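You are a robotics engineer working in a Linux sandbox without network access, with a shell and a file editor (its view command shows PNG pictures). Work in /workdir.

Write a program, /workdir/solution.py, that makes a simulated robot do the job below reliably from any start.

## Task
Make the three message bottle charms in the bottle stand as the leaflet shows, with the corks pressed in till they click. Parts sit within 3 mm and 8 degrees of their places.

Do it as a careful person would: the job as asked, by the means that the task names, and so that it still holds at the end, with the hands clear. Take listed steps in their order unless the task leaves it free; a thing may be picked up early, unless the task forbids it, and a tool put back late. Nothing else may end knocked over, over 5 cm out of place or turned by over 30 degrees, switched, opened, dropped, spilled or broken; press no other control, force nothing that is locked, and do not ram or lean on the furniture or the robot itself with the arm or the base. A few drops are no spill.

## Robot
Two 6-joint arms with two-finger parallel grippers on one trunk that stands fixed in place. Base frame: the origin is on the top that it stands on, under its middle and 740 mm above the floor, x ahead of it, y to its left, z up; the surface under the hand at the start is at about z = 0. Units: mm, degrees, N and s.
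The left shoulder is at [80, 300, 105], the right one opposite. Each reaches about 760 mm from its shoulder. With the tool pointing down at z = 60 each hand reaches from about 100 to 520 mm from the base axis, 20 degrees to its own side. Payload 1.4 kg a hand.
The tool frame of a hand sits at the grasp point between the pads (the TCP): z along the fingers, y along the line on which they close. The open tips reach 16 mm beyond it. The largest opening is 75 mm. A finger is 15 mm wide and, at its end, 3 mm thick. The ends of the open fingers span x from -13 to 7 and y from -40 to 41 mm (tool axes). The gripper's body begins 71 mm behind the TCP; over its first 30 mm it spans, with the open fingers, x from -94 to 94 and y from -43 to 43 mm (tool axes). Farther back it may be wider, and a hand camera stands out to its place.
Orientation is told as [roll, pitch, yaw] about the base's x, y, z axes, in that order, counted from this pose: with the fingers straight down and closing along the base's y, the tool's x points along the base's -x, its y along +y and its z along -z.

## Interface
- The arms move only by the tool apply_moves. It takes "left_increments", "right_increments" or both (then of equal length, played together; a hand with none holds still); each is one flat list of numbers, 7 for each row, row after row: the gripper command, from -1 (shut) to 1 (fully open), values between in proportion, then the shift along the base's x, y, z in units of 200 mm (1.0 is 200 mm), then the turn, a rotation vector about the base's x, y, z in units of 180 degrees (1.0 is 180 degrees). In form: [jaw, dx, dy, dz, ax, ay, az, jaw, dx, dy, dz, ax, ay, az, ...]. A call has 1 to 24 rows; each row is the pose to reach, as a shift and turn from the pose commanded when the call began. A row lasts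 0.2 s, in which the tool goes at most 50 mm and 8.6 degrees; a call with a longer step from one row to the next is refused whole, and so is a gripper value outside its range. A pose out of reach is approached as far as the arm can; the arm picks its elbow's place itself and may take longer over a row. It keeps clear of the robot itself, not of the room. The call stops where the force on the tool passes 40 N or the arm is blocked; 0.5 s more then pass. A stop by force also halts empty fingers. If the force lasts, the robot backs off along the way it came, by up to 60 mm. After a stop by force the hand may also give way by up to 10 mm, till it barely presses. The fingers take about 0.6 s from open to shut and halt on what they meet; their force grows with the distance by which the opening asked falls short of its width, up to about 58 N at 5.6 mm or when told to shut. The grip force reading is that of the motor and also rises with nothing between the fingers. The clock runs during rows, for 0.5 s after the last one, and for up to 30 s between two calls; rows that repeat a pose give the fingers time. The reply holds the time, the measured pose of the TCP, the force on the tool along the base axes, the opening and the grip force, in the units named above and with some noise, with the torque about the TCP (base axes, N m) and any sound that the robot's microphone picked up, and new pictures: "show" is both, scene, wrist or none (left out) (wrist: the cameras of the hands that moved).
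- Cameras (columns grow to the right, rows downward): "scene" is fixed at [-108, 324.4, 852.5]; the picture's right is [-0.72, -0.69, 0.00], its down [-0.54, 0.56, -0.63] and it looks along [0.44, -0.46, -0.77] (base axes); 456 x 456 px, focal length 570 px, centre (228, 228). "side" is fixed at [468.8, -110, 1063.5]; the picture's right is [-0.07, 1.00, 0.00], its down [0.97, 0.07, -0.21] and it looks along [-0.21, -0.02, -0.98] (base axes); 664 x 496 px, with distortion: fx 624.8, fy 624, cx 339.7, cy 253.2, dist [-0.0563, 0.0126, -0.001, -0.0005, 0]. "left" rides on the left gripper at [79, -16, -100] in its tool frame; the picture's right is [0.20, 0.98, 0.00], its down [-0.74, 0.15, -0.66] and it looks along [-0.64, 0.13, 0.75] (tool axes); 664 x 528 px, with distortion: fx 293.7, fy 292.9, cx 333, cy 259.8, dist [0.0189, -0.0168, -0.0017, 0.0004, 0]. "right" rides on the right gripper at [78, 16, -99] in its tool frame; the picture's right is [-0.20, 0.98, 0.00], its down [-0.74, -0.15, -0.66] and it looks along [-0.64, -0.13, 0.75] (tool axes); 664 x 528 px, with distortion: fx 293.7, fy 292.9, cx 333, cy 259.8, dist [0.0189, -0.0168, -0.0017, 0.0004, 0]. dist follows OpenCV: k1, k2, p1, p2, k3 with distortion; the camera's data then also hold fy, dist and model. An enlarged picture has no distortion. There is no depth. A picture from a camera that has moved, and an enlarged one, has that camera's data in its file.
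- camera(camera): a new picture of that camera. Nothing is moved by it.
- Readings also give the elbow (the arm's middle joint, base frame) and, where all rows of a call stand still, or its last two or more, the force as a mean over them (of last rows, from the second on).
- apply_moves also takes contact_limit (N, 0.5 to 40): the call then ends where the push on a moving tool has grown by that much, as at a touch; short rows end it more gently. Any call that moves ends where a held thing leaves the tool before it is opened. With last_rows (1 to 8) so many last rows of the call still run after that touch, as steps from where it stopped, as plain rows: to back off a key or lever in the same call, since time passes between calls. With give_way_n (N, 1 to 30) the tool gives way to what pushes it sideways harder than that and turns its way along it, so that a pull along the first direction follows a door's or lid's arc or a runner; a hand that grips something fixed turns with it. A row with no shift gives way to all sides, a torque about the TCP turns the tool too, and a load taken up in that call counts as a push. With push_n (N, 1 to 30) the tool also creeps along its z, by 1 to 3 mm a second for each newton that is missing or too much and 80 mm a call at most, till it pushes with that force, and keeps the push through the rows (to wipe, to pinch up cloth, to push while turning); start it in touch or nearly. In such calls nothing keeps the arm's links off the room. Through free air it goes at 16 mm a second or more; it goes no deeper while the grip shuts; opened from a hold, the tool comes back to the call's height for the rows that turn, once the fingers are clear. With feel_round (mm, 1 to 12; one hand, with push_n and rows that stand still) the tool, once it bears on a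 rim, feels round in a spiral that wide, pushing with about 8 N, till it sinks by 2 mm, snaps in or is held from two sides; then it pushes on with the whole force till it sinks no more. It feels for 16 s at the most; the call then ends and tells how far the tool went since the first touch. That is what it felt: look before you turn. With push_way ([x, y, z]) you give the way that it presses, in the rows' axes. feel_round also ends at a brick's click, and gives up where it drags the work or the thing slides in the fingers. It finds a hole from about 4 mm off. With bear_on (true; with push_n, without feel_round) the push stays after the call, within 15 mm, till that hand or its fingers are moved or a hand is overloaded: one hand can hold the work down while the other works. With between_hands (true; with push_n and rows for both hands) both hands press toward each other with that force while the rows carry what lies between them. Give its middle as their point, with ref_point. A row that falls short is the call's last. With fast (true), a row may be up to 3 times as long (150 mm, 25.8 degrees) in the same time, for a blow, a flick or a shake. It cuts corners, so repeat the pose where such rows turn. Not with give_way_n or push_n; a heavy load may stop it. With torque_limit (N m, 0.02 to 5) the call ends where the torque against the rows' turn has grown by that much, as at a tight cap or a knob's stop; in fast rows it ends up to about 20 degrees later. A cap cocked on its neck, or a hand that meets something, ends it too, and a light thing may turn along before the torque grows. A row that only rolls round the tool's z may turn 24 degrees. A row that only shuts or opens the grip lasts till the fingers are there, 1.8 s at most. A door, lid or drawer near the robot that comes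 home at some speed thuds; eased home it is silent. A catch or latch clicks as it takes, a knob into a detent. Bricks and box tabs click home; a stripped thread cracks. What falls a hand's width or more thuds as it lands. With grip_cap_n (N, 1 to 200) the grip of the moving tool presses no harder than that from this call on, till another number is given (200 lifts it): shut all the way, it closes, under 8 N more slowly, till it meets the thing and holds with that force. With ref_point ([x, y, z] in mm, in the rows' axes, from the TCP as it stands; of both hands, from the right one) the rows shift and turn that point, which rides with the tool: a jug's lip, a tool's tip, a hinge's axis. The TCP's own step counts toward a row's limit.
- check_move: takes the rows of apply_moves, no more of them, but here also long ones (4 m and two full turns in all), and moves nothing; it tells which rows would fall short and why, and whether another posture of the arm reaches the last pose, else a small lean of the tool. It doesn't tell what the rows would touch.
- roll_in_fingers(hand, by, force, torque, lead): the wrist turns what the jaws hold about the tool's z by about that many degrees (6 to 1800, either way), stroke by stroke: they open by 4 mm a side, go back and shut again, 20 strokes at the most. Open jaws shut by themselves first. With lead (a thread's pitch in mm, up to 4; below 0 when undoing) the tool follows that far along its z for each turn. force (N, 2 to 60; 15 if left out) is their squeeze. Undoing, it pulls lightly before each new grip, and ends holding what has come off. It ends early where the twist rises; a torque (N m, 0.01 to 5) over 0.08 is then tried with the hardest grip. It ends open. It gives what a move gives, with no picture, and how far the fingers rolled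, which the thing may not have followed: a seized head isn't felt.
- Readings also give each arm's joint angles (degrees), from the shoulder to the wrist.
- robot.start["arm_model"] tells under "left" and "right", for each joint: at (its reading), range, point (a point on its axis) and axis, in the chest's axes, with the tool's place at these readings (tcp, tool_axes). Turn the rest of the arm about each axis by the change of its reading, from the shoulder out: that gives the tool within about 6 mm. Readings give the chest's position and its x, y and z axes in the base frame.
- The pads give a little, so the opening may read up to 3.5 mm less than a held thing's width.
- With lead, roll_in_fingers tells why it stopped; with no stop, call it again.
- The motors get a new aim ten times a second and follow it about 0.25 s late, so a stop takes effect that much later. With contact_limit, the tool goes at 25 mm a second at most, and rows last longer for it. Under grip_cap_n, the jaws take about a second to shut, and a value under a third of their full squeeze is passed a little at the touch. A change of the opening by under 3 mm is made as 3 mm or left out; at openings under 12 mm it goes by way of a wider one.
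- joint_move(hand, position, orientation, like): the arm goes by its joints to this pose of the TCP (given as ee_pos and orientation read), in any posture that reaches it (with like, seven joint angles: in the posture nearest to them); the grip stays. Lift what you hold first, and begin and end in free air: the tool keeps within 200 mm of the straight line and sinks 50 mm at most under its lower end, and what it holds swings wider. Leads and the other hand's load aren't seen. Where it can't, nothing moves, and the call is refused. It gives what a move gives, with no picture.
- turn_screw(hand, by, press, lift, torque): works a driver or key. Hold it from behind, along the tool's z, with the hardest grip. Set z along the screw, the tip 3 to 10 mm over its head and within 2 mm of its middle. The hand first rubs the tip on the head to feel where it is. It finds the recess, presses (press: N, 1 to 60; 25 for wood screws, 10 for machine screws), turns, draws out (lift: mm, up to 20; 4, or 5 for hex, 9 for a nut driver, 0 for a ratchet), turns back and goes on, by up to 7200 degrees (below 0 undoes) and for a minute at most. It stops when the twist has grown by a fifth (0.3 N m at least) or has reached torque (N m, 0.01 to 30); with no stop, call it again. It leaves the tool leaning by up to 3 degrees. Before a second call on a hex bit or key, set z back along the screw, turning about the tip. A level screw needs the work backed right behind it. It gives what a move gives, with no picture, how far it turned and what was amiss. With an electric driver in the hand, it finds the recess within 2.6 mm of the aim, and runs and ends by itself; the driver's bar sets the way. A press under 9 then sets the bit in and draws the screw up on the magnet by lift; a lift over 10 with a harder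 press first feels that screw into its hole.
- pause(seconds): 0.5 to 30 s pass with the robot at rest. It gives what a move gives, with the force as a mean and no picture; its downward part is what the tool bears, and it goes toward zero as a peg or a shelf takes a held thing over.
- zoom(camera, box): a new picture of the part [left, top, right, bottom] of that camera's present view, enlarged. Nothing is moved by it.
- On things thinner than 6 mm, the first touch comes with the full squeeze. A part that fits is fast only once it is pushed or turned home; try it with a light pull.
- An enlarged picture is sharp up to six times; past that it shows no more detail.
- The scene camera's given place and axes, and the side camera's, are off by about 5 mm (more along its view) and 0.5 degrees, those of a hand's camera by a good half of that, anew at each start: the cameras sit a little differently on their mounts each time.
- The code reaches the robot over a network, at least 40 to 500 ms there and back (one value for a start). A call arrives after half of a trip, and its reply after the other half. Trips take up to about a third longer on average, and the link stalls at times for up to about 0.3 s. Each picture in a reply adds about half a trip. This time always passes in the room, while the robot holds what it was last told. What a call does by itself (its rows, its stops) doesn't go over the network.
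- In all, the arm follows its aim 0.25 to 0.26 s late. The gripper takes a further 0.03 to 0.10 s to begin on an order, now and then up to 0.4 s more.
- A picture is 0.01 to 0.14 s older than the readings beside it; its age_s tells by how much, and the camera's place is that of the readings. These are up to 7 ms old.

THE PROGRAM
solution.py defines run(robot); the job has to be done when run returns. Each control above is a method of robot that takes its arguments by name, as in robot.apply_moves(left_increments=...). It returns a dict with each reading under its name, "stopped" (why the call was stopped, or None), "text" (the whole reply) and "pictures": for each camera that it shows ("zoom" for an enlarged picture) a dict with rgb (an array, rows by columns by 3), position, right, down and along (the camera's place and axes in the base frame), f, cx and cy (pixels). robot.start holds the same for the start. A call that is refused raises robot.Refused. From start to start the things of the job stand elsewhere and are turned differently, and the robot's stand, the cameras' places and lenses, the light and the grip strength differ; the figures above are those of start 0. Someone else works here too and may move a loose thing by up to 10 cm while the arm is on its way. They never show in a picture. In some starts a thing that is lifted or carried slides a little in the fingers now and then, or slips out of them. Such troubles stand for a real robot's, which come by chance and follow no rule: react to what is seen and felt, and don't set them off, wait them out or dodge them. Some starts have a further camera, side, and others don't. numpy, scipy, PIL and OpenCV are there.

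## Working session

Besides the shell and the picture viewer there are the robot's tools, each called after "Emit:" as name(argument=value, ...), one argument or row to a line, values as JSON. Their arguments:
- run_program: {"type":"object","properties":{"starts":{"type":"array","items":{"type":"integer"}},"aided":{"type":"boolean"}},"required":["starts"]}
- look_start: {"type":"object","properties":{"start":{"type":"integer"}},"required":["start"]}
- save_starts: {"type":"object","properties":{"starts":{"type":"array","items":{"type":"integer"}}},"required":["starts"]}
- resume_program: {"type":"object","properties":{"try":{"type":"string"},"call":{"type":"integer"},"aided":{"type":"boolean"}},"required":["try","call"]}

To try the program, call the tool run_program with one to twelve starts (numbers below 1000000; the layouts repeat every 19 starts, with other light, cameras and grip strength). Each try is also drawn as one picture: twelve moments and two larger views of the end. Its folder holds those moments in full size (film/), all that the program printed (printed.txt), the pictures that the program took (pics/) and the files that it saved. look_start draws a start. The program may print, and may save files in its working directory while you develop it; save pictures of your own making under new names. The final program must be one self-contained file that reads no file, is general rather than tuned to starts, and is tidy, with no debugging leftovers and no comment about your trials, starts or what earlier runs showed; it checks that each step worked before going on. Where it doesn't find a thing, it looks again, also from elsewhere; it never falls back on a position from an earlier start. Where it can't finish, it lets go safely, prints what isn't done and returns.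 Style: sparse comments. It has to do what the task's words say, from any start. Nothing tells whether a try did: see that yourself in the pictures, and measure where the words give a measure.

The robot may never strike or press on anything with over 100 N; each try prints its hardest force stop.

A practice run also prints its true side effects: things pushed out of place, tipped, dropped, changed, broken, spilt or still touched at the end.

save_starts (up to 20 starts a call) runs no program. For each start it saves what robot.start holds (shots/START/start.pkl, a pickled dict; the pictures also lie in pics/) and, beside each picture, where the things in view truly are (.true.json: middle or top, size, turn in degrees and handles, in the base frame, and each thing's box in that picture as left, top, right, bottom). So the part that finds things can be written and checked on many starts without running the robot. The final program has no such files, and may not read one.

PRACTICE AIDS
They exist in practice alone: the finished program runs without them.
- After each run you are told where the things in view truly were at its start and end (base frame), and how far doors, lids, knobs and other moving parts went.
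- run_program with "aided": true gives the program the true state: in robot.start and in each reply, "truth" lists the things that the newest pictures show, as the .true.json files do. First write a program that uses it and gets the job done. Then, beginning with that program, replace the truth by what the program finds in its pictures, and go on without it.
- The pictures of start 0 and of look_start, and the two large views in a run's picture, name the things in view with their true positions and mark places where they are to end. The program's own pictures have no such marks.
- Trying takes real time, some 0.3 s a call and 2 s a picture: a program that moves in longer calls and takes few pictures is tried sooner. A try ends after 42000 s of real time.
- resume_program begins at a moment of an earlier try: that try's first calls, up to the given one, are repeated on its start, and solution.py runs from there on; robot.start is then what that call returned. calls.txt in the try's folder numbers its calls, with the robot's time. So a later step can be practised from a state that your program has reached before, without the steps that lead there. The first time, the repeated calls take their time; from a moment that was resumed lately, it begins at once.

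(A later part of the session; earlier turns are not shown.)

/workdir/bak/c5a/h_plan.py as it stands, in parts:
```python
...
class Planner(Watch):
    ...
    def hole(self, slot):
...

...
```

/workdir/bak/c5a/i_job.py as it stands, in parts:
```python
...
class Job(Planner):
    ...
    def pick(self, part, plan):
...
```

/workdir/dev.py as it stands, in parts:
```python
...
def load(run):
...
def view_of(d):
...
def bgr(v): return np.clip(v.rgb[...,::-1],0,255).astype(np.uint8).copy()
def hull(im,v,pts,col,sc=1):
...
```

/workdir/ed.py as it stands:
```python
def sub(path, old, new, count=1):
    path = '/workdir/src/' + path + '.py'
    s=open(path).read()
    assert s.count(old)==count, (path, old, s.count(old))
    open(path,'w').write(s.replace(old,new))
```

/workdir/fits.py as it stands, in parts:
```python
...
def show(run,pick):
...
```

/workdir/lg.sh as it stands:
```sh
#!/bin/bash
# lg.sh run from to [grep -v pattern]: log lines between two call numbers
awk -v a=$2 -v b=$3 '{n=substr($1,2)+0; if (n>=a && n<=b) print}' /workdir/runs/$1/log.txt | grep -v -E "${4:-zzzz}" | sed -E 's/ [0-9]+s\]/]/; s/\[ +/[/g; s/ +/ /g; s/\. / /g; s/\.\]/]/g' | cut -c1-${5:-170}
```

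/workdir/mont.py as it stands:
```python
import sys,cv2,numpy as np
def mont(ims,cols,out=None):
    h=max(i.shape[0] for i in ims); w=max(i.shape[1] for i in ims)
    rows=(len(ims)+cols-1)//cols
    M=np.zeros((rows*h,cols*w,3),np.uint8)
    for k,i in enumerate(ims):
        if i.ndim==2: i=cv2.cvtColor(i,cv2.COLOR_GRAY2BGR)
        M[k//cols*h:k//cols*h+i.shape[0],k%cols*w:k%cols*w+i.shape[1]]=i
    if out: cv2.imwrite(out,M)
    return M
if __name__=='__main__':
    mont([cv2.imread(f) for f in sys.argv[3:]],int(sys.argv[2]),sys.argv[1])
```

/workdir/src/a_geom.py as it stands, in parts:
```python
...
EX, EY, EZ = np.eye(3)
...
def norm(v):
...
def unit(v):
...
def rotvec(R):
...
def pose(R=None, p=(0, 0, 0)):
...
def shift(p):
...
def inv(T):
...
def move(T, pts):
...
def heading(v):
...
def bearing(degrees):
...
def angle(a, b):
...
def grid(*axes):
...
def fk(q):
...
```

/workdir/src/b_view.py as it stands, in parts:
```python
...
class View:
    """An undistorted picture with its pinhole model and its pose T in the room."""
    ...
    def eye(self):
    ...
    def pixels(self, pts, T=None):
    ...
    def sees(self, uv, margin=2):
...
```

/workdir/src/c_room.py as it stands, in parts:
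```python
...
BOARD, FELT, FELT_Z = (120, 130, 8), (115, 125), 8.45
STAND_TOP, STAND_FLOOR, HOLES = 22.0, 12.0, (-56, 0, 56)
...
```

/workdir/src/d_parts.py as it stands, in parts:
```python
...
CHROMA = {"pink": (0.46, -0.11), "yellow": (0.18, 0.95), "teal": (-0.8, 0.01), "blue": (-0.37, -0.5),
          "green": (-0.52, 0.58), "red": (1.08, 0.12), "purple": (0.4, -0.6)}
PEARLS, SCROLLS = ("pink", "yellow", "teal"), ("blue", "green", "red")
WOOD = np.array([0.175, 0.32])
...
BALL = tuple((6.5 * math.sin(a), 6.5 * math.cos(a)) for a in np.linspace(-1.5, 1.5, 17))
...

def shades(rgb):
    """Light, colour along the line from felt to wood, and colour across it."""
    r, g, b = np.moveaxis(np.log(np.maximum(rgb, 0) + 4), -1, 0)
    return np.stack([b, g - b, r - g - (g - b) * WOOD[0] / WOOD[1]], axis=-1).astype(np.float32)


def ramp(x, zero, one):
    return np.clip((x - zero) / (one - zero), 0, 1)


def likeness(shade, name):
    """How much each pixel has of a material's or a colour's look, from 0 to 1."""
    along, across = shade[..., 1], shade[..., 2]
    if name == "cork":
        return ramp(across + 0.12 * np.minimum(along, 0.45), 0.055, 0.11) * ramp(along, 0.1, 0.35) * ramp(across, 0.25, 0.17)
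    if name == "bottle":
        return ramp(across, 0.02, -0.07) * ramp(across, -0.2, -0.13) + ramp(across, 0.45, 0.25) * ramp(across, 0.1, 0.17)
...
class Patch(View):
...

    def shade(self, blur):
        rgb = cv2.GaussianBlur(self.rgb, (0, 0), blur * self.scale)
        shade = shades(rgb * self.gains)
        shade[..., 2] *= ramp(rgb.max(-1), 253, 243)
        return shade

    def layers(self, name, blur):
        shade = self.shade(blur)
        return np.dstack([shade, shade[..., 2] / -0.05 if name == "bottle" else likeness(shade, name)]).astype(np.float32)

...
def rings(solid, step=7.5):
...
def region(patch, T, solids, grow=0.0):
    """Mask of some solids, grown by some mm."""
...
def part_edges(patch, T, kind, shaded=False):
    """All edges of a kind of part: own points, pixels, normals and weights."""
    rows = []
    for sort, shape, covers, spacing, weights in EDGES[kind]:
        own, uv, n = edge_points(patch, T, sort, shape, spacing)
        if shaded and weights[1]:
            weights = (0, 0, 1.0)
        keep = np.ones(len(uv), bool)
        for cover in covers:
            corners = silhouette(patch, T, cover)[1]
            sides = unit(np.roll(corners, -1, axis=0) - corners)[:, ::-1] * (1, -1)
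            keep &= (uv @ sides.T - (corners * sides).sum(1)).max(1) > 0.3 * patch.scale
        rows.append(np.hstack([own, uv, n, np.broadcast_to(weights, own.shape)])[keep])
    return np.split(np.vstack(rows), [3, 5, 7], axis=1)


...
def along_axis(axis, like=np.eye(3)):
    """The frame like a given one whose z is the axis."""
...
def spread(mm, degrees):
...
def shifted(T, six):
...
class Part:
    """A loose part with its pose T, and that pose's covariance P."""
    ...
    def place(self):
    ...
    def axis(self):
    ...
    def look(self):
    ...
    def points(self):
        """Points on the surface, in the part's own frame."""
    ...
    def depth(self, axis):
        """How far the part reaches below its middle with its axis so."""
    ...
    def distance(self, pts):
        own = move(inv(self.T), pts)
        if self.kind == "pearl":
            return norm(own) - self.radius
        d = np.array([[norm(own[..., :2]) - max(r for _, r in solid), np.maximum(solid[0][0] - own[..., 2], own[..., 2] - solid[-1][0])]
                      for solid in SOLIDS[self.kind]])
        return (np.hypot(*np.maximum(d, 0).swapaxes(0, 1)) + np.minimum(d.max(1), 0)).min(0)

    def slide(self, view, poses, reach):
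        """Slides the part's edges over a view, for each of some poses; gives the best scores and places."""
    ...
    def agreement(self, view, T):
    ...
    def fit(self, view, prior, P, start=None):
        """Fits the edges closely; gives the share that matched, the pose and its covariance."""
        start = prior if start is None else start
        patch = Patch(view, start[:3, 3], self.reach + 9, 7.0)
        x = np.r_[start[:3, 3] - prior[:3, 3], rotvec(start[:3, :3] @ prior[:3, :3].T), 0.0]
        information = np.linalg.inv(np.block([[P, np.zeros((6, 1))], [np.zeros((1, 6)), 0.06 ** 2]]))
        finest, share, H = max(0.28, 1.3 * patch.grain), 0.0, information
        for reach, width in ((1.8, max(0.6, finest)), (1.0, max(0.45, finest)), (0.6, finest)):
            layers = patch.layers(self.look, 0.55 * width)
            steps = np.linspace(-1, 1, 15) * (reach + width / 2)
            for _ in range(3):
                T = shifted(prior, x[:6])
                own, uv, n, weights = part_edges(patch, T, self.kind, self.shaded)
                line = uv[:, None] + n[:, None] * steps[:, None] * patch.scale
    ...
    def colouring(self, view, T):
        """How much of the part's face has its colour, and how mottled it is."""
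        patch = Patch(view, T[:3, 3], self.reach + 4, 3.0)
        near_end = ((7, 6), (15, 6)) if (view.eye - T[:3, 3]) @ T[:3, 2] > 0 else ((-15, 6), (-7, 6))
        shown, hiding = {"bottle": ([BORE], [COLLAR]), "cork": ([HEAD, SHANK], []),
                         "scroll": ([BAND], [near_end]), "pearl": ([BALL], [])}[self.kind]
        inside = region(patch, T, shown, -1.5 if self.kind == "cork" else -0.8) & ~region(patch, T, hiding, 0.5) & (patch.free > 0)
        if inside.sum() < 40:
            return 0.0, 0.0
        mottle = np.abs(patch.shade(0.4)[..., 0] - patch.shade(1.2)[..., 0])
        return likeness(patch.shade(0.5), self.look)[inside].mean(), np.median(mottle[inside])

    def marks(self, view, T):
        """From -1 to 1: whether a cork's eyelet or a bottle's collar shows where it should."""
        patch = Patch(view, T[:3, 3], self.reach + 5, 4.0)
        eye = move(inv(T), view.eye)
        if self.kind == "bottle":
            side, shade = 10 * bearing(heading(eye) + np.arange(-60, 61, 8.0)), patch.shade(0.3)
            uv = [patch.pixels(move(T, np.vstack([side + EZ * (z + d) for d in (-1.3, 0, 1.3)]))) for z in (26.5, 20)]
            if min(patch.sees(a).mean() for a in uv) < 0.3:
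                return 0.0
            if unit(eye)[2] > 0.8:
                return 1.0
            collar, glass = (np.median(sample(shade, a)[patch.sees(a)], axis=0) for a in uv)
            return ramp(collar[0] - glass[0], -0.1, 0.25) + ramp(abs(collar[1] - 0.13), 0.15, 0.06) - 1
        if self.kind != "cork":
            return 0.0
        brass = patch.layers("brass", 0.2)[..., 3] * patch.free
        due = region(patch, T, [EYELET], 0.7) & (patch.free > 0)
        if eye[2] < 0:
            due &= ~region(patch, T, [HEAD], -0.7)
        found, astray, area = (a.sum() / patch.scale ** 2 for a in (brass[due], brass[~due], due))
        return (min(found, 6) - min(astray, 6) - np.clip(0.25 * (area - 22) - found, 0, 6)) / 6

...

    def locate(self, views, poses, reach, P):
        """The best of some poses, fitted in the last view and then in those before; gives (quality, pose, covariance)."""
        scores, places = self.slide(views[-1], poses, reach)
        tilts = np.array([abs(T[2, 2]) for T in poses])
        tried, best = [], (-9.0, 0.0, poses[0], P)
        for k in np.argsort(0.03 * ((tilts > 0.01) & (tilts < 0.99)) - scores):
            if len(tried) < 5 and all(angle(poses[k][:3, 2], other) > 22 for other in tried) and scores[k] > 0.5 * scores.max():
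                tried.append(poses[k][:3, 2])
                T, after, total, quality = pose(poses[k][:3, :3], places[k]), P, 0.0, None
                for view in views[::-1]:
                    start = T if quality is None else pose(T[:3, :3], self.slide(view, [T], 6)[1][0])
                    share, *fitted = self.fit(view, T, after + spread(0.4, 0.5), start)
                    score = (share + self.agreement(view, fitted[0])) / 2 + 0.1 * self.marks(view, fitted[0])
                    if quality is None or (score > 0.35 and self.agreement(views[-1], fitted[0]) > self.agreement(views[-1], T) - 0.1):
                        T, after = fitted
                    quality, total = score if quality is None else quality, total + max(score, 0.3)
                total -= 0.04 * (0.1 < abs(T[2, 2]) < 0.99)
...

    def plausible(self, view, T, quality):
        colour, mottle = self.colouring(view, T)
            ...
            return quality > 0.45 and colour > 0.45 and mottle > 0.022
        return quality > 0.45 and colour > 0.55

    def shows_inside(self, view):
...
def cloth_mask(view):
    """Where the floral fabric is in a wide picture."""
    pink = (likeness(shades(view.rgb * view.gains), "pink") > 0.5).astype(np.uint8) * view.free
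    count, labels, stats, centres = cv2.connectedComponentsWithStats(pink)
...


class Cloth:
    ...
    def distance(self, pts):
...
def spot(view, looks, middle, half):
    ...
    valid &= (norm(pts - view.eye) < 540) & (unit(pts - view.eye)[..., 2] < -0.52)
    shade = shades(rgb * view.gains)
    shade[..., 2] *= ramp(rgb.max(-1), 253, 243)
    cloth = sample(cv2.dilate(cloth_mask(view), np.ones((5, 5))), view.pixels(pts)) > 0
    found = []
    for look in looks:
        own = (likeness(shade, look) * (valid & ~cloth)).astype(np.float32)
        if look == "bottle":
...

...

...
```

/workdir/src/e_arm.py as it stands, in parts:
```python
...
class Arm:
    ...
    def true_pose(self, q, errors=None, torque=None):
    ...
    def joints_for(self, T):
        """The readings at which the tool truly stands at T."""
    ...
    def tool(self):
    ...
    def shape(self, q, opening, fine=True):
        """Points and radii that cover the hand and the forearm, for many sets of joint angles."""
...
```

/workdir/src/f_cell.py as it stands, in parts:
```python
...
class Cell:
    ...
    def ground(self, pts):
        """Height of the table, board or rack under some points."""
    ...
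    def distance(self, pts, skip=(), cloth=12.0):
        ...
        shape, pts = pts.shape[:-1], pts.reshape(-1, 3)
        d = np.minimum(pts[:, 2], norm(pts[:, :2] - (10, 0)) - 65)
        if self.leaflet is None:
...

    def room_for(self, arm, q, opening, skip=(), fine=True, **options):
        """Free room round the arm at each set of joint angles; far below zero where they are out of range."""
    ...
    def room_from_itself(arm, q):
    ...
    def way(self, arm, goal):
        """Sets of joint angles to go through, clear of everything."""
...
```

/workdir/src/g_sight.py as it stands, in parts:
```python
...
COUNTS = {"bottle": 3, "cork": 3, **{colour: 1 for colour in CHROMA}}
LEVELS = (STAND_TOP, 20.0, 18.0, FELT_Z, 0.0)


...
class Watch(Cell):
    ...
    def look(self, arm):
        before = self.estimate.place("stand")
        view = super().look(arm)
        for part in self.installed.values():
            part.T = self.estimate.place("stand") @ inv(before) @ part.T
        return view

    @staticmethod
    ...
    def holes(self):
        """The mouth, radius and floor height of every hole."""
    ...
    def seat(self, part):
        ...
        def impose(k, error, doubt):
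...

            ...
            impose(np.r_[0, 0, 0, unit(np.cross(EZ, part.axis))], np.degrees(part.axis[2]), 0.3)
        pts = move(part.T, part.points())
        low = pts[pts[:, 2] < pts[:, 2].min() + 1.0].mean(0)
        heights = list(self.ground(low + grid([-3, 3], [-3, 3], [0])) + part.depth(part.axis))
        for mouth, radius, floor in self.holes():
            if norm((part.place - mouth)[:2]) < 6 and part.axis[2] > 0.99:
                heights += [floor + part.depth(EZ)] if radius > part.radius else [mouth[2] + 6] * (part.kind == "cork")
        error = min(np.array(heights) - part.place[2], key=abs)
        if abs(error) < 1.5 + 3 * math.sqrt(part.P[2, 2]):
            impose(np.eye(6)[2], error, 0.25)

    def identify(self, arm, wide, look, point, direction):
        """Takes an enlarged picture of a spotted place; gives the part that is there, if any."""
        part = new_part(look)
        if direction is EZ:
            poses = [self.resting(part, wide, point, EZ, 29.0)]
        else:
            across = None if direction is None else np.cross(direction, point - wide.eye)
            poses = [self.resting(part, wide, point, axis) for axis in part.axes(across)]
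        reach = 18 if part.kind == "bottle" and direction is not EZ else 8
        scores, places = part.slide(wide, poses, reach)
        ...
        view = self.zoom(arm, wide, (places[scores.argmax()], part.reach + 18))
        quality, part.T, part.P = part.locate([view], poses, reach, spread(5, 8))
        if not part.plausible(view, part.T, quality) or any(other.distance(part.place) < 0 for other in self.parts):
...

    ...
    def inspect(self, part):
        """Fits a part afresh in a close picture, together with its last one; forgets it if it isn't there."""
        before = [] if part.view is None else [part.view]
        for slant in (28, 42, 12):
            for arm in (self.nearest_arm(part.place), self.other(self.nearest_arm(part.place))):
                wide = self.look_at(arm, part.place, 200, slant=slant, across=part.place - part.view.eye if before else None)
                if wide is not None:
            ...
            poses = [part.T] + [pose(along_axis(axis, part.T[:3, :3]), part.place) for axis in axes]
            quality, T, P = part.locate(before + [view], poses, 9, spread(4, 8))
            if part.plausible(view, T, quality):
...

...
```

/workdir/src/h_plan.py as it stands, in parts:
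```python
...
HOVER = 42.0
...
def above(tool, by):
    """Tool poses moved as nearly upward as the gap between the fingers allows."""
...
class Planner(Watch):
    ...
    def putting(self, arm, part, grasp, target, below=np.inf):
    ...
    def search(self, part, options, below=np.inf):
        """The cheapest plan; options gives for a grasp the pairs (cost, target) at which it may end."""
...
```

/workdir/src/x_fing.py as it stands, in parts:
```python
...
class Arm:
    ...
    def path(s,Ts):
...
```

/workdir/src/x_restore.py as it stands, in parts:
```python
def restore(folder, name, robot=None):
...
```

```bash
cd /workdir; cat > t30.py <<'E'
from dev import *
for run in ['018_start20','018_start22','018_start28']:
    V=load(run)
    for k in (2,6,10,16,25,40,63,90,len(V)-1):
        d=V[k]; print(run[-2:],k,' '.join('%s %s'%(n[:2],np.r_[P[:2,3],heading(P[:3,0])].round(1)) for n,P in d['places'].items()))
ims=[]
for run,k in (('018_start20',94),('018_start28',91)):
    V=load(run); v=view_of(V[k]); im=bgr(v); T=V[k]['tool']@V[k]['grasp']; hull(im,v,move(T,rings(BALL)),(0,0,255)); ims.append(im)
    im=bgr(v); im[v.free==0]//=3; ims.append(im)
mont(ims,4,'v/a.png')
E
python3 t30.py
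```

```text
20 2 bo [352.6  25.9 -93.1] sc [ 345.2 -462.   -91. ] st [ 309.6 -206.   -91. ]
20 6 bo [350.8  27.2 -92.9] sc [ 345.2 -460.6  -90.7] st [ 308.5 -204.9  -90.8]
20 10 bo [350.8  27.2 -92.9] sc [ 345.2 -460.6  -90.7] st [ 308.5 -204.9  -90.8]
20 16 bo [350.4  27.3 -92.9] sc [ 345.2 -460.5  -90.7] st [ 308.3 -204.7  -90.8]
20 25 bo [352.5  33.3 -92.7] sc [ 348.6 -454.6  -90.6] st [ 311.1 -199.   -90.6]
20 40 bo [351.   32.8 -92.4] sc [ 350.  -455.2  -90.3] st [ 311.1 -199.7  -90.3]
20 63 bo [351.3  31.5 -92.5] sc [ 348.8 -456.3  -90.4] st [ 310.7 -200.8  -90.5]
20 90 bo [351.3  31.1 -92.6] sc [ 348.1 -456.7  -90.5] st [ 310.4 -201.1  -90.6]
20 160 bo [350.7  31.1 -92.6] sc [ 347.5 -456.6  -90.5] st [ 309.8 -201.1  -90.6]
22 2 bo [308.3   3.6 -89.9] sc [ 308.3 -525.7  -82.3] st [ 265.1 -252.2  -89.9]
22 6 bo [307.6   2.9 -90.3] sc [ 307.8 -525.8  -82.7] st [ 266.4 -251.9  -90.3]
22 10 bo [307.6   2.9 -90.3] sc [ 307.8 -525.8  -82.7] st [ 266.4 -251.9  -90.3]
22 16 bo [307.6   2.9 -90.3] sc [ 307.8 -525.8  -82.7] st [ 266.4 -251.9  -90.3]
22 25 bo [302.9   5.6 -89.8] sc [ 307.9 -523.1  -82.2] st [ 263.9 -249.6  -89.8]
22 40 bo [302.    7.4 -90. ] sc [ 304.8 -521.2  -82.4] st [ 262.  -247.6  -90. ]
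22 63 bo [301.8   7.4 -89.9] sc [ 305.1 -521.3  -82.4] st [ 262.  -247.6  -90. ]
22 90 bo [301.8   7.3 -90. ] sc [ 304.8 -521.5  -82.4] st [ 261.8 -247.8  -90. ]
22 213 bo [302.5   7.7 -89.9] sc [ 306.2 -521.1  -82.3] st [ 262.8 -247.4  -89.9]
28 2 bo [236.6 -26.9 -93.7] sc [ 269.  -561.8  -89.9] st [ 211.9 -301.3  -90. ]
28 6 bo [235.  -25.9 -93.6] sc [ 268.8 -560.3  -89.8] st [ 211.2 -299.9  -89.8]
28 10 bo [235.  -25.9 -93.6] sc [ 268.8 -560.3  -89.8] st [ 211.2 -299.9  -89.8]
28 16 bo [235.4 -25.9 -93.6] sc [ 268.6 -560.3  -89.8] st [ 211.1 -299.9  -89.9]
28 25 bo [235.6 -25.9 -93.7] sc [ 268.6 -560.5  -89.9] st [ 211.2 -300.   -89.9]
28 40 bo [235.2 -25.6 -93.6] sc [ 268.8 -560.2  -89.8] st [ 211.1 -299.8  -89.8]
28 63 bo [234.7 -25.5 -93.5] sc [ 269.2 -560.   -89.7] st [ 211.  -299.7  -89.7]
28 90 bo [234.4 -25.3 -93.4] sc [ 269.6 -559.8  -89.6] st [ 211.  -299.6  -89.7]
28 200 bo [235.3 -25.6 -93.6] sc [ 269.  -560.1  -89.8] st [ 211.2 -299.7  -89.8]
```

View /workdir/v/a.png

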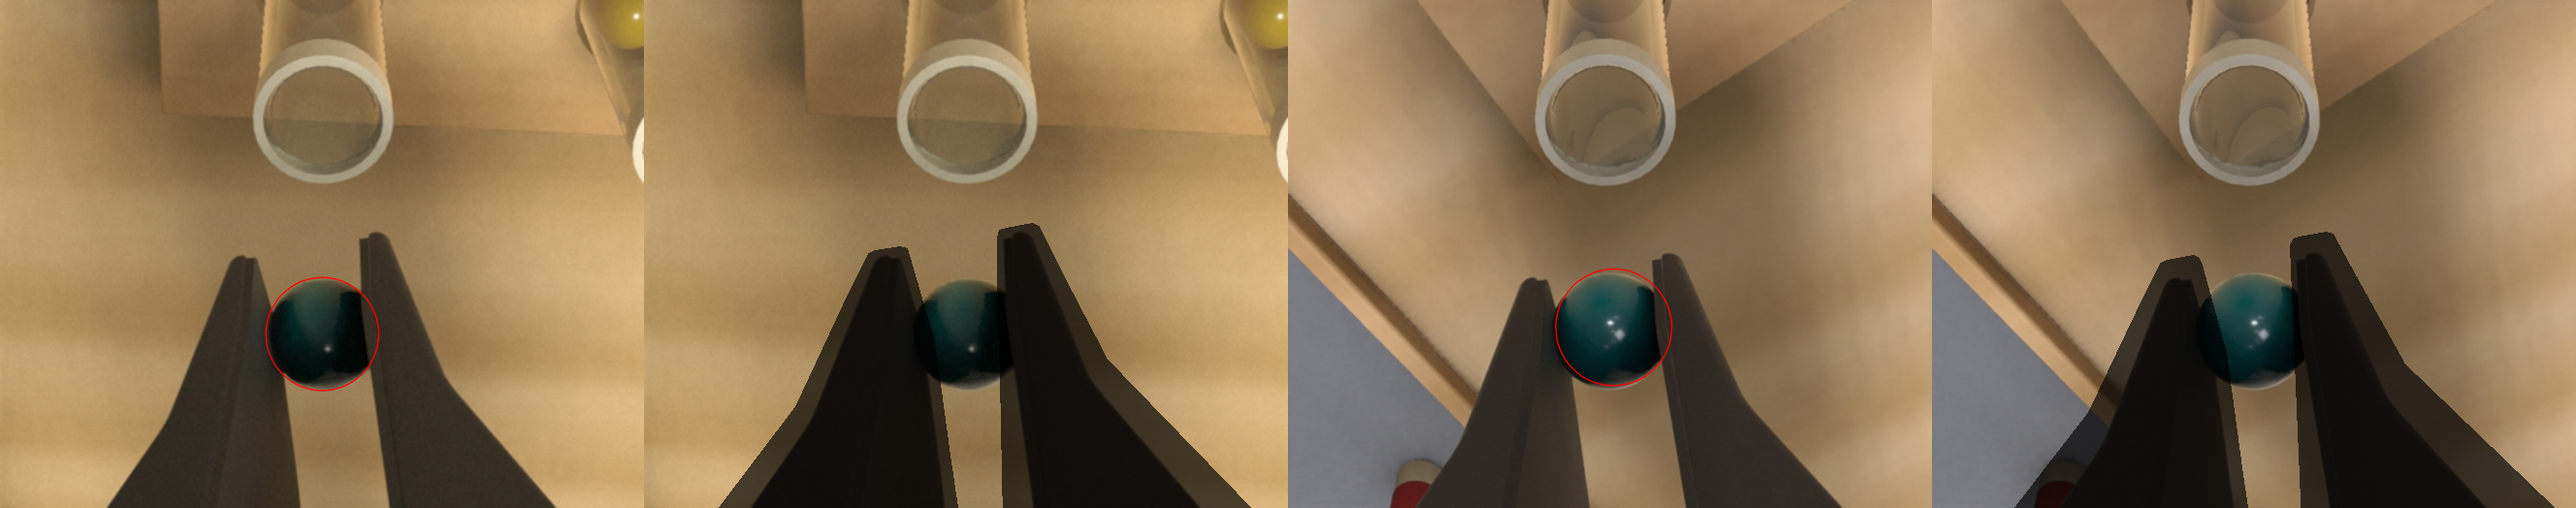

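```bash
cd /workdir; ./lg.sh 018_start19 760 774 "command" | head -16; ./lg.sh 018_start20 432 444 "command" | head -16; cat > t31.py <<'E'
from dev import *
cell=restore('runs/018_start19','s750')
for p in cell.parts: print(p,p.place.round(),p.axis.round(2),p.home)
part=min([p for p in cell.parts if p.kind=='cork'],key=lambda p:norm(p.place-(314,-45,18)))
part.T=pose(along_axis(unit([-0.51,0.86,0])),(314,-45,18.2))
plan=cell.plan(part,0); arm=plan.arm; print(arm.hand,plan.cost)
arm.grasp=inv(plan.pick.tool)@part.T; arm.held=part
arm.q=arm.joints_for(above(plan.pick.tool,HOVER)); arm.command=arm.base@fk(arm.q); arm.reply=dict(arm.reply,left_gripper_width=19.)
hold=cell.putting(arm,part,arm.grasp,plan.target); goal=arm.joints_for(above(hold.tool,HOVER))
print(arm.q,goal,hold.tool[:3,3],hold.cost)
q=np.linspace(arm.q,goal,12); print(np.c_[q,cell.room_for(arm,q,19,[part]),arm.true_pose(q)[:,:3,3]].round())
print(cell.way(arm,goal))
E
python3 t31.py
```

```text
[761] look v413 right [37 -0 20 43 -7 17] ['bo', 'st'] inno [0.79 0.13]
[762] seen f216 cork [313.6 -44.8 18.1] [-0.51 0.86 -0.01] q0.80 c0.63 m0.056 k1.0 err [-0.3 0.2 0.1] tilt 91/90
[762] seated [313.6 -44.7 18.2] err [-0.4 0.3 0.2] tilt 91/90
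[763] seen f217 teal pearl [388.2 -64.4 -4.8] [0.02 -0.01 1 ] q0.72 c0.86 m0.020 k0.0 err [12.3 3.6 -11.8] tilt 1/88
[763] seated [388.3 -64.4 -4.8] err [12.3 3.6 -11.8] tilt 0/88
[763] PLAN cork [314 -45 18] [-0.51 0.86 -0.01] left up cost 62 at [2 0 12] lean -44 open 33.5 3s
[765] jaw 33.5 {} 33.4 0.0
[767] look v416 left [-50 6 31 5 8 3] ['bo'] inno [0.48 0.03]
[768] follow f218 cork [313.4 -45.3 17.8] [-0.51 0.86 -0.01] err [-0.5 -0.3 -0.2] tilt 90/90
[768] seated [313.4 -45.3 17.8] err [-0.5 -0.3 -0.2] tilt 90/90
[769] line left left [0.16 -0.47 0.54] 0.50 F [0.7 0.2 0.7] w 33.4
[770] line left left [0.4 -0.85 0.6 ] 0.51 F [-0.5 -0.4 1.6] w 33.4
[771] line left left [-0.32 0.22 -0.73] 0.51 F [-0.7 0.1 0.1] w 33.4
[772] line left left [-0.18 -0.16 -0.79] 0.49 F [0.4 0.4 0.5] w 33.4
[773] jaw 0 {'grip_cap_n': 25} 18.6 21.5
[774] line left left [-1.38 -1.13 -4.52] 0.56 F [0.3 -0.8 -1 ] w 18.6
[433] look v157 left [-22 22 -5 57 -6 50] ['bo', 'st'] inno [0.8 0.13]
[434] seen f89 cork [475.3 208.9 7.7] [1 0 -0.04] q0.87 c0.98 m0.058 k0.7 err [3.1 -0.4 -2.3] tilt 92/90
[434] seated [474.7 207.8 8.8] err [2.5 -1.5 -1.2] tilt 90/90
[434] PLAN cork [475 208 9] [1 0 -0] left relay cost 33 at [0 0 12] lean 90 open 33.5 10s
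[435] jaw 33.5 {} 32.5 0.1
[437] look v159 left [-11 49 -41 82 0 -12] [] inno [0.41 0.08]
[438] follow f90 cork [474.1 211.9 9.8] [1 0 -0] err [1.8 2.6 -0.2] tilt 90/90
[438] seated [474.1 211.9 9.8] err [1.8 2.6 -0.2] tilt 90/90
[439] line left left [-0.96 -1.82 -2.35] 0.68 F [3.5 -0.1 0.6] w 32.5
[440] line left left [-0.29 2.93 0.58] 0.62 F [-8.8 0.8 -2.3] w 32.5
[441] line left left [1.61 0.75 3.17] 0.70 F [-0.7 1 0.4] w 32.5
[442] line left left [-1.68 1.22 -1.93] 0.63 F [-7.5 0.8 -0.8] w 32.5
[443] jaw 0 {'grip_cap_n': 25} 18.6 21.6
[444] line left left [-0.11 0.29 -2.37] 0.22 F [0 0.4 -0.3] w 18.6
[444] TROUBLE install cork 2 no free way for the left arm
[444] TROUBLE install cork 0 a straight move is out of reach
red scroll [ 365. -518.   23.] [ 0. -0.  1.] None
purple scroll [ 412. -488.   23.] [-0.  0.  1.] None
blue scroll [ 311. -140.   43.] [0. 0. 1.] 0
cork [383. -33.  18.] [-0.32  0.95  0.  ] None
green scroll [ 310. -195.   43.] [ 0. -0.  1.] 1
cork [402. 164.  18.] [0.03 1.   0.  ] None
bottle [ 310. -195.   41.] [0. 0. 1.] 1
bottle [ 311. -140.   41.] [0. 0. 1.] 0
bottle [ 310. -252.   41.] [-0. -0.  1.] 2
cork [314. -45.  18.] [-0.51  0.86 -0.01] None
pink pearl [ 311. -140.   19.] [0. 0. 1.] 0
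yellow pearl [ 310. -195.   19.] [-0. -0.  1.] 1
teal pearl [370. -64.  -5.] [ 0. -0.  1.] None
cork [ 585. -456.   11.] [ 0.34 -0.52 -0.78] None
left 56.90812907155558
[-51.58   6.31  30.14   6.29   6.41   3.48] [-77.53  34.39  -1.51  83.32 -34.05  47.03] [239.97  38.65  39.24] 25.62959634086057
[[-52.   6.  30.   6.   6.   3.  41. 310. -39.  70.]
 [-54.   9.  27.  13.   3.   7.  26. 300. -32.  54.]
 [-56.  11.  24.  20.  -1.  11.  15. 291. -23.  42.]
 [-59.  14.  22.  27.  -5.  15.   3. 281. -13.  34.]
 [-61.  17.  19.  34.  -8.  19.  -5. 272.  -2.  28.]
 [-63.  19.  16.  41. -12.  23. -10. 265.   9.  27.]
 [-66.  22.  13.  48. -16.  27.  -8. 258.  19.  29.]
 [-68.  24.  10.  55. -19.  31.  -3. 253.  28.  35.]
 [-70.  27.   7.  62. -23.  35.   5. 249.  35.  43.]
 [-73.  29.   4.  69. -27.  39.  17. 245.  39.  54.]
 [-75.  32.   1.  76. -30.  43.  16. 242.  41.  67.]
 [-78.  34.  -2.  83. -34.  47.   6. 240.  39.  81.]]
None
```

```bash
cd /workdir; cat >> t31.py <<'E'
for by in (0,10,20,40,70,110):
    q=arm.joints_for(shift(EZ*by)@above(hold.tool,HOVER))[None]
    pts,r=arm.shape(q,19); d=cell.distance(pts,[part])-r
    print(by,q.round(),cell.room_for(arm,q,19,[part]).round(),cell.room_from_itself(arm,q).round(),d.min().round(),pts[0,d.argmin()].round())
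E
python3 t31.py | tail -6
```

```text
0 [[-78.  34.  -2.  83. -34.  47.]] [6.] [71.] 6.0 [119.   2. 305.]
10 [[-77.  34.  -3.  85. -34.  47.]] [6.] [70.] 6.0 [118.   5. 312.]
20 [[-77.  33.  -4.  87. -34.  47.]] [-99.] [68.] 5.0 [118.   7. 318.]
40 [[-77.  32.  -7.  91. -34.  47.]] [-99.] [64.] 5.0 [117.  11. 330.]
70 [[-77.  31. -12.  97. -34.  47.]] [-99.] [56.] 4.0 [116.  16. 348.]
110 [[-77.  31. -21. 106. -34.  47.]] [-99.] [47.] 4.0 [115.  21. 369.]
```

```bash
cd /workdir; cat > t32.py <<'E'
from dev import *
ims=[]
for s in (0,1,5,9,12,16):
    st=pickle.load(open(f'shots/{s}/start.pkl','rb'))
    for cam in ('scene','side'):
        if cam in st['pictures']:
            v=View(st['pictures'][cam]); v.T=v.told; im=bgr(v)
            if not v.sees(v.pixels(np.array([[20,0,0.]])),-30).all(): continue
            for z in (0,100,200,300,400):
                uv=v.pixels(bearing(np.arange(0,360,15.))*30+(10,0,z)); cv2.polylines(im,[uv.astype(np.int32)],True,(0,0,255),1)
            ims.append(cv2.resize(im,(500,int(500*im.shape[0]/im.shape[1])))[:500]); print(s,cam,v.eye)
ims=[cv2.copyMakeBorder(i,0,500-len(i),0,0,0) for i in ims]
mont(ims[:8],4,'v/a.png')
E
python3 t32.py
```

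```text
0 scene [-108.   324.4  852.5]
0 side [ 468.8 -110.  1063.5]
1 scene [ 585.  -564.1  850.3]
1 side [ 18.9 102.4 992.9]
5 scene [-426.8  803.9  817.8]
5 side [ -23.2   30.6 1122.9]
9 scene [-332.7  442.2  740.1]
9 side [ -85.7 -301.9 1134.4]
12 scene [-151.2  337.8  826.1]
12 side [-190.1   -6.  1344.4]
16 scene [610.3 337.4 936.8]
16 side [ -50.   126.8 1394.6]
```

View /workdir/v/a.png

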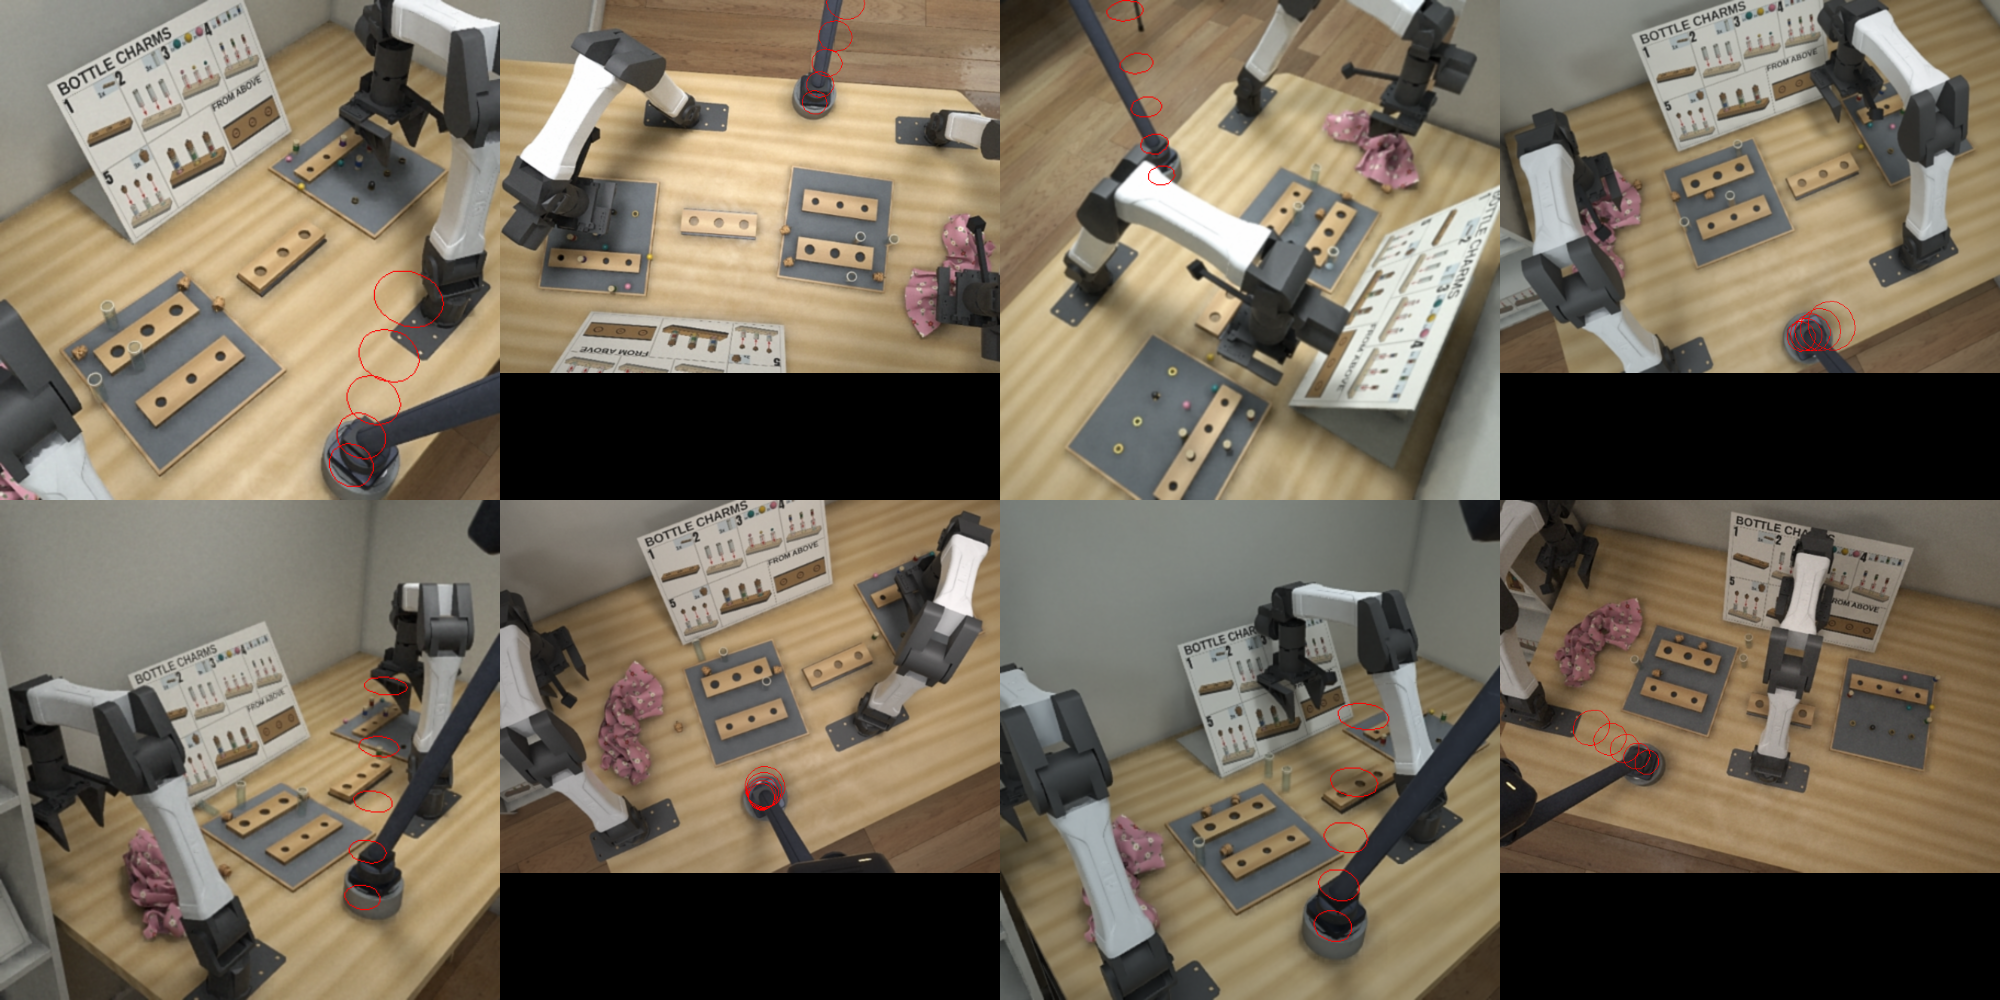

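```bash
cd /workdir; python3 - <<'E'
from ed import sub
sub('d_parts','''    def shade(self, blur):
        rgb = cv2.GaussianBlur(self.rgb, (0, 0), blur * self.scale)
        shade = shades(rgb * self.gains)
        shade[..., 2] *= ramp(rgb.max(-1), 253, 243)
        return shade

    def layers(self, name, blur):
        shade = self.shade(blur)
''','''    def shade(self, blur, name=None):
        return shades(cv2.GaussianBlur(self.rgb, (0, 0), blur * self.scale), self.gains, name)

    def layers(self, name, blur):
        shade = self.shade(blur, name)
''')
sub('d_parts','''def shades(rgb):
    """Light, colour along the line from felt to wood, and colour across it."""
    r, g, b = np.moveaxis(np.log(np.maximum(rgb, 0) + 4), -1, 0)
    return np.stack([b, g - b, r - g - (g - b) * WOOD[0] / WOOD[1]], axis=-1).astype(np.float32)


def ramp(x, zero, one):
    return np.clip((x - zero) / (one - zero), 0, 1)
''','''def ramp(x, zero, one):
    return np.clip((x - zero) / (one - zero), 0, 1)


def shades(rgb, gains, name):
    """Light, colour along the line from felt to wood, and colour across it, of which glare leaves only strong colours."""
    r, g, b = np.moveaxis(np.log(np.maximum(rgb * gains, 0) + 4), -1, 0)
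    across = (r - g - (g - b) * WOOD[0] / WOOD[1]) * (1 if name in CHROMA else ramp(rgb.max(-1), 253, 243))
    return np.stack([b, g - b, across], axis=-1).astype(np.float32)
''')
sub('d_parts','likeness(patch.shade(0.5), self.look)[inside].mean()','likeness(patch.shade(0.5, self.look), self.look)[inside].mean()')
sub('d_parts','likeness(shades(view.rgb * view.gains), "pink")','likeness(shades(view.rgb, view.gains, "pink"), "pink")')
sub('d_parts','''    shade = shades(rgb * view.gains)
    shade[..., 2] *= ramp(rgb.max(-1), 253, 243)
''','''    shade = {bright: shades(rgb, view.gains, name) for bright, name in ((True, "pink"), (False, None))}
''')
sub('d_parts','own = (likeness(shade, look) *','own = (likeness(shade[look in CHROMA], look) *')
sub('d_parts','''        if shaded and weights[1]:
            weights = (0, 0, 1.0)
''','''        if shaded:
            weights = (0, 0, 1.0) if weights[1] else (0.4, 0, 1.0) if kind == "pearl" else weights
''')
sub('d_parts','np.zeros((1, 6)), 0.06 ** 2]]))','np.zeros((1, 6)), (0.03 + 0.6 * patch.grain) ** 2]]))')
sub('d_parts','''        if self.kind != "cork":
            return 0.0
        brass''','''        if self.kind == "pearl":
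            light = cv2.GaussianBlur(patch.rgb.max(-1), (0, 0), 2)[region(patch, T, [BALL], -1.8) & (patch.free > 0)]
            return ramp(np.percentile(light, 5) / np.percentile(light, 70), 0.35, 0.65) - 1 if len(light) else 0.0
        if self.kind == "scroll":
            return 0.0
        brass''')
sub('d_parts','''"""From -1 to 1: whether a cork's eyelet or a bottle's collar shows where it should."""''','''"""From -1 to 1: whether a cork's eyelet or a bottle's collar shows where it should, and a pearl has no hole."""''')
sub('d_parts','''        return quality > 0.45 and colour > 0.55
''','''        return quality > (0.6 if self.kind == "pearl" else 0.45) and colour > 0.55 and self.marks(view, T) > -0.5
''')
s=open('src/d_parts.py').read()
a=s.index('    def locate('); b=s.index('    def plausible(')
s=s[:a]+'''    def refit(self, view, T, P, start):
        """Like fit, but with a quality from 0 to 1 that also counts the part's marks."""
        share, T, P = self.fit(view, T, P, start)
        return (share + self.agreement(view, T)) / 2 + 0.1 * self.marks(view, T), T, P

    def locate(self, view, poses, reach, prior, earlier=None):
        """The best of some poses in a view, with the depth from an earlier one; gives (quality, pose, covariance)."""
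        scores, places = self.slide(view, poses, reach)
        tilts = np.array([abs(T[2, 2]) for T in poses])
        tried, best = [], (-9.0, 0.0, poses[0], prior)
        for k in np.argsort(0.03 * ((tilts > 0.01) & (tilts < 0.99)) - scores):
            if len(tried) < 5 and all(angle(poses[k][:3, 2], other) > 22 for other in tried) and scores[k] > 0.5 * scores.max():
                tried.append(poses[k][:3, 2])
                start = pose(poses[k][:3, :3], places[k])
                quality, T, P = self.refit(view, start, prior, start)
                second = 0.0
                if earlier is not None:
                    loose = P + spread(1.0, 0.5)
                    second, there, tight = self.refit(earlier, T, loose, pose(T[:3, :3], self.slide(earlier, [T], 7)[1][0]))
                    gain = P @ np.linalg.inv(loose)
                    both = shifted(T, gain @ np.r_[there[:3, 3] - T[:3, 3], rotvec(there[:3, :3] @ T[:3, :3].T)])
                    if second > 0.35 and self.agreement(view, both) > self.agreement(view, T) - 0.1:
                        T, P = both, P + gain @ (tight - loose) @ gain.T
                total = max(quality, 0.3) + max(second, 0.3) - 0.04 * (0.1 < abs(T[2, 2]) < 0.99)
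                if total > best[0]:
                    best = (total, quality, T, P)
        return best[1:]

'''+s[b:]
open('src/d_parts.py','w').write(s)
sub('g_sight','part.locate([view], poses, reach, spread(5, 8))','part.locate(view, poses, reach, spread(5, 8))')
sub('g_sight','part.locate(before + [view], poses, 9, spread(4, 8))','part.locate(view, poses, 9, spread(5, 8), part.view)')
sub('g_sight','''        before = [] if part.view is None else [part.view]
''','''        across = None if part.view is None else part.place - part.view.eye
''')
sub('g_sight','across=part.place - part.view.eye if before else None)','across=across)')
sub('g_sight','''        before = self.estimate.place("stand")
        view = super().look(arm)
        for part in self.installed.values():
            part.T = self.estimate.place("stand") @ inv(before) @ part.T
        return view
''','''        """A wide picture; the parts, and the pictures of them, keep their places beside the nearest fixture."""
        before = self.estimate.places()
        view = super().look(arm)
        for part in self.parts:
            name = "stand" if part.home is not None else min(before, key=lambda name: norm(part.place - before[name][:3, 3]))
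            change = self.estimate.place(name) @ inv(before[name])
            if part.home is not None or norm(move(change, part.place) - part.place) < 12:
                part.T = change @ part.T
                if part.view is not None:
                    part.view.T = change @ part.view.T
        return view
''')
s=open('src/g_sight.py').read()
a=s.index("        pts = move(part.T, part.points())\n        low ="); b=s.index('    def identify(')
s=s[:a]+'''        pts = move(part.T, part.points())
        low = pts[pts[:, 2] < pts[:, 2].min() + 1.0].mean(0)
        low[2] = part.place[2] - part.depth(part.axis)
        doubt = part.P[:3, 2] / (part.P[2, 2] + 0.25 ** 2)
        errors = [level - low[2] for level in {*LEVELS, *self.supports(part, low)}
                  if np.isclose(self.supports(part, low + doubt * (level - low[2])), level).any()]
        error = min(errors, key=abs, default=-99)
        if -1.5 - 3 * math.sqrt(part.P[2, 2]) < error < 1.5 + 5 * math.sqrt(part.P[2, 2]):
            impose(np.eye(6)[2], error, 0.25)

    def supports(self, part, low):
        """The heights that a part's lowest point may have at some place."""
        heights = list(self.ground(low + grid([-3, 3], [-3, 3], [0])))
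        for mouth, radius, floor in self.holes():
            if norm((low - mouth)[:2]) < 6 and part.axis[2] > 0.99:
                heights += [floor] if radius > part.radius else [mouth[2] - 8] * (part.kind == "cork")
        return heights

'''+s[b:]
s=s.replace("LEVELS = (STAND_TOP, 20.0, 18.0, FELT_Z, 0.0)","LEVELS = (STAND_TOP, 20.0, 18.0, FELT_Z, 0.0)\nFLOORS = (STAND_FLOOR, BOARD[2])").replace("for level in {*LEVELS, *self.supports(part, low)}","for level in {*LEVELS, *FLOORS, *self.supports(part, low)}")
open('src/g_sight.py','w').write(s)
sub('f_cell','d = np.minimum(pts[:, 2], norm(pts[:, :2] - (10, 0)) - 65)','d = np.minimum(pts[:, 2], np.hypot(pts[:, 0] - 8 + 0.22 * np.maximum(pts[:, 2] - 100, 0), pts[:, 1]) - 58)')
E
cat > t33.py <<'E'
# recompute pearl features on all logged fits
from dev import *
import re
rows=[]
for run in sorted(glob.glob('runs/01[348]*')):
    if not os.path.exists(run+'/fits.pkl'): continue
    V=load(os.path.basename(run)); F=pickle.load(open(run+'/fits.pkl','rb')); L=open(run+'/log.txt').read()
    for i,f in enumerate(F):
        if f['kind']!='pearl' or f['tag'] not in ('seen','NOT'): continue
        m=re.search(r' f%d .*err \[(.*?)\]'%i,L)
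        e=norm(np.array(m.group(1).split(),float)) if m else 99
        v=view_of(V[f['view']]); p=Part('pearl',f['colour'],f['T'])
        q,T,P=p.locate(v,[f['T']],5,spread(5,8))
        rows.append((e<16,f['colour'],q,p.colouring(v,T)[0],p.marks(v,T),p.plausible(v,T,q),run[5:],i,np.sqrt(P[2,2])))
for ok in (True,False):
    for c in PEARLS:
        R=[r for r in rows if r[0]==ok and r[1]==c]
        if not R: continue
        a=np.array([r[2:5]+r[8:] for r in R]); print(ok,c,len(R),'min',a.min(0),'med',np.median(a,0),'max',a.max(0),'accepted',sum(r[5] for r in R))
        for r in R:
            if r[5]!=ok: print('   ',r[6:8],np.round(r[2:5],2))
E
python3 t33.py
```

```text
True pink 60 min [ 0.55  0.47 -0.43  2.14] med [0.92 0.92 0.   3.13] max [0.94 1.   0.   3.71] accepted 55
    ('018_start19', 90) [0.6  0.69 0.  ]
    ('018_start19', 101) [0.73 0.47 0.  ]
    ('018_start19', 113) [0.59 0.57 0.  ]
    ('018_start19', 128) [0.79 0.55 0.  ]
    ('018_start19', 141) [0.55 0.57 0.  ]
True yellow 66 min [ 0.68  0.95 -0.12  1.91] med [0.94 0.98 0.   2.81] max [0.94 1.   0.   3.83] accepted 66
True teal 27 min [ 0.5   0.76 -0.44  2.2 ] med [0.93 0.96 0.   3.1 ] max [0.94 0.99 0.   3.87] accepted 26
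    ('014_start26', 6) [ 0.5   0.76 -0.07]
False pink 38 min [ 0.02  0.   -1.    2.41] med [0.45 0.12 0.   3.12] max [0.94 1.   0.   5.  ] accepted 1
    ('013_start21', 0) [0.94 1.   0.  ]
False yellow 6 min [ 0.66  0.58 -0.98  2.27] med [ 0.74  0.73 -0.79  3.03] max [ 0.78  0.94 -0.1   3.51] accepted 1
    ('013_start21', 7) [ 0.73  0.94 -0.1 ]
False teal 7 min [ 0.05  0.   -0.23  2.55] med [0.9  0.89 0.   2.7 ] max [0.93 0.97 0.   4.38] accepted 5
    ('013_start21', 2) [ 0.91  0.96 -0.23]
    ('018_start19', 151) [0.92 0.88 0.  ]
    ('018_start19', 177) [0.93 0.97 0.  ]
    ('018_start19', 195) [0.9  0.95 0.  ]
    ('018_start19', 217) [0.88 0.89 0.  ]
```

```bash
cd /workdir; cat > t34.py <<'E'
from fits import *
ims=show('018_start19',lambda i,f:i in (90,101,113,128,141,151,177,217))+show('013_start21',lambda i,f:i in (0,2,7))+show('014_start26',lambda i,f:i==6)
mont(ims,6,'v/a.png')
E
python3 t34.py
```

```text
(no output)
```

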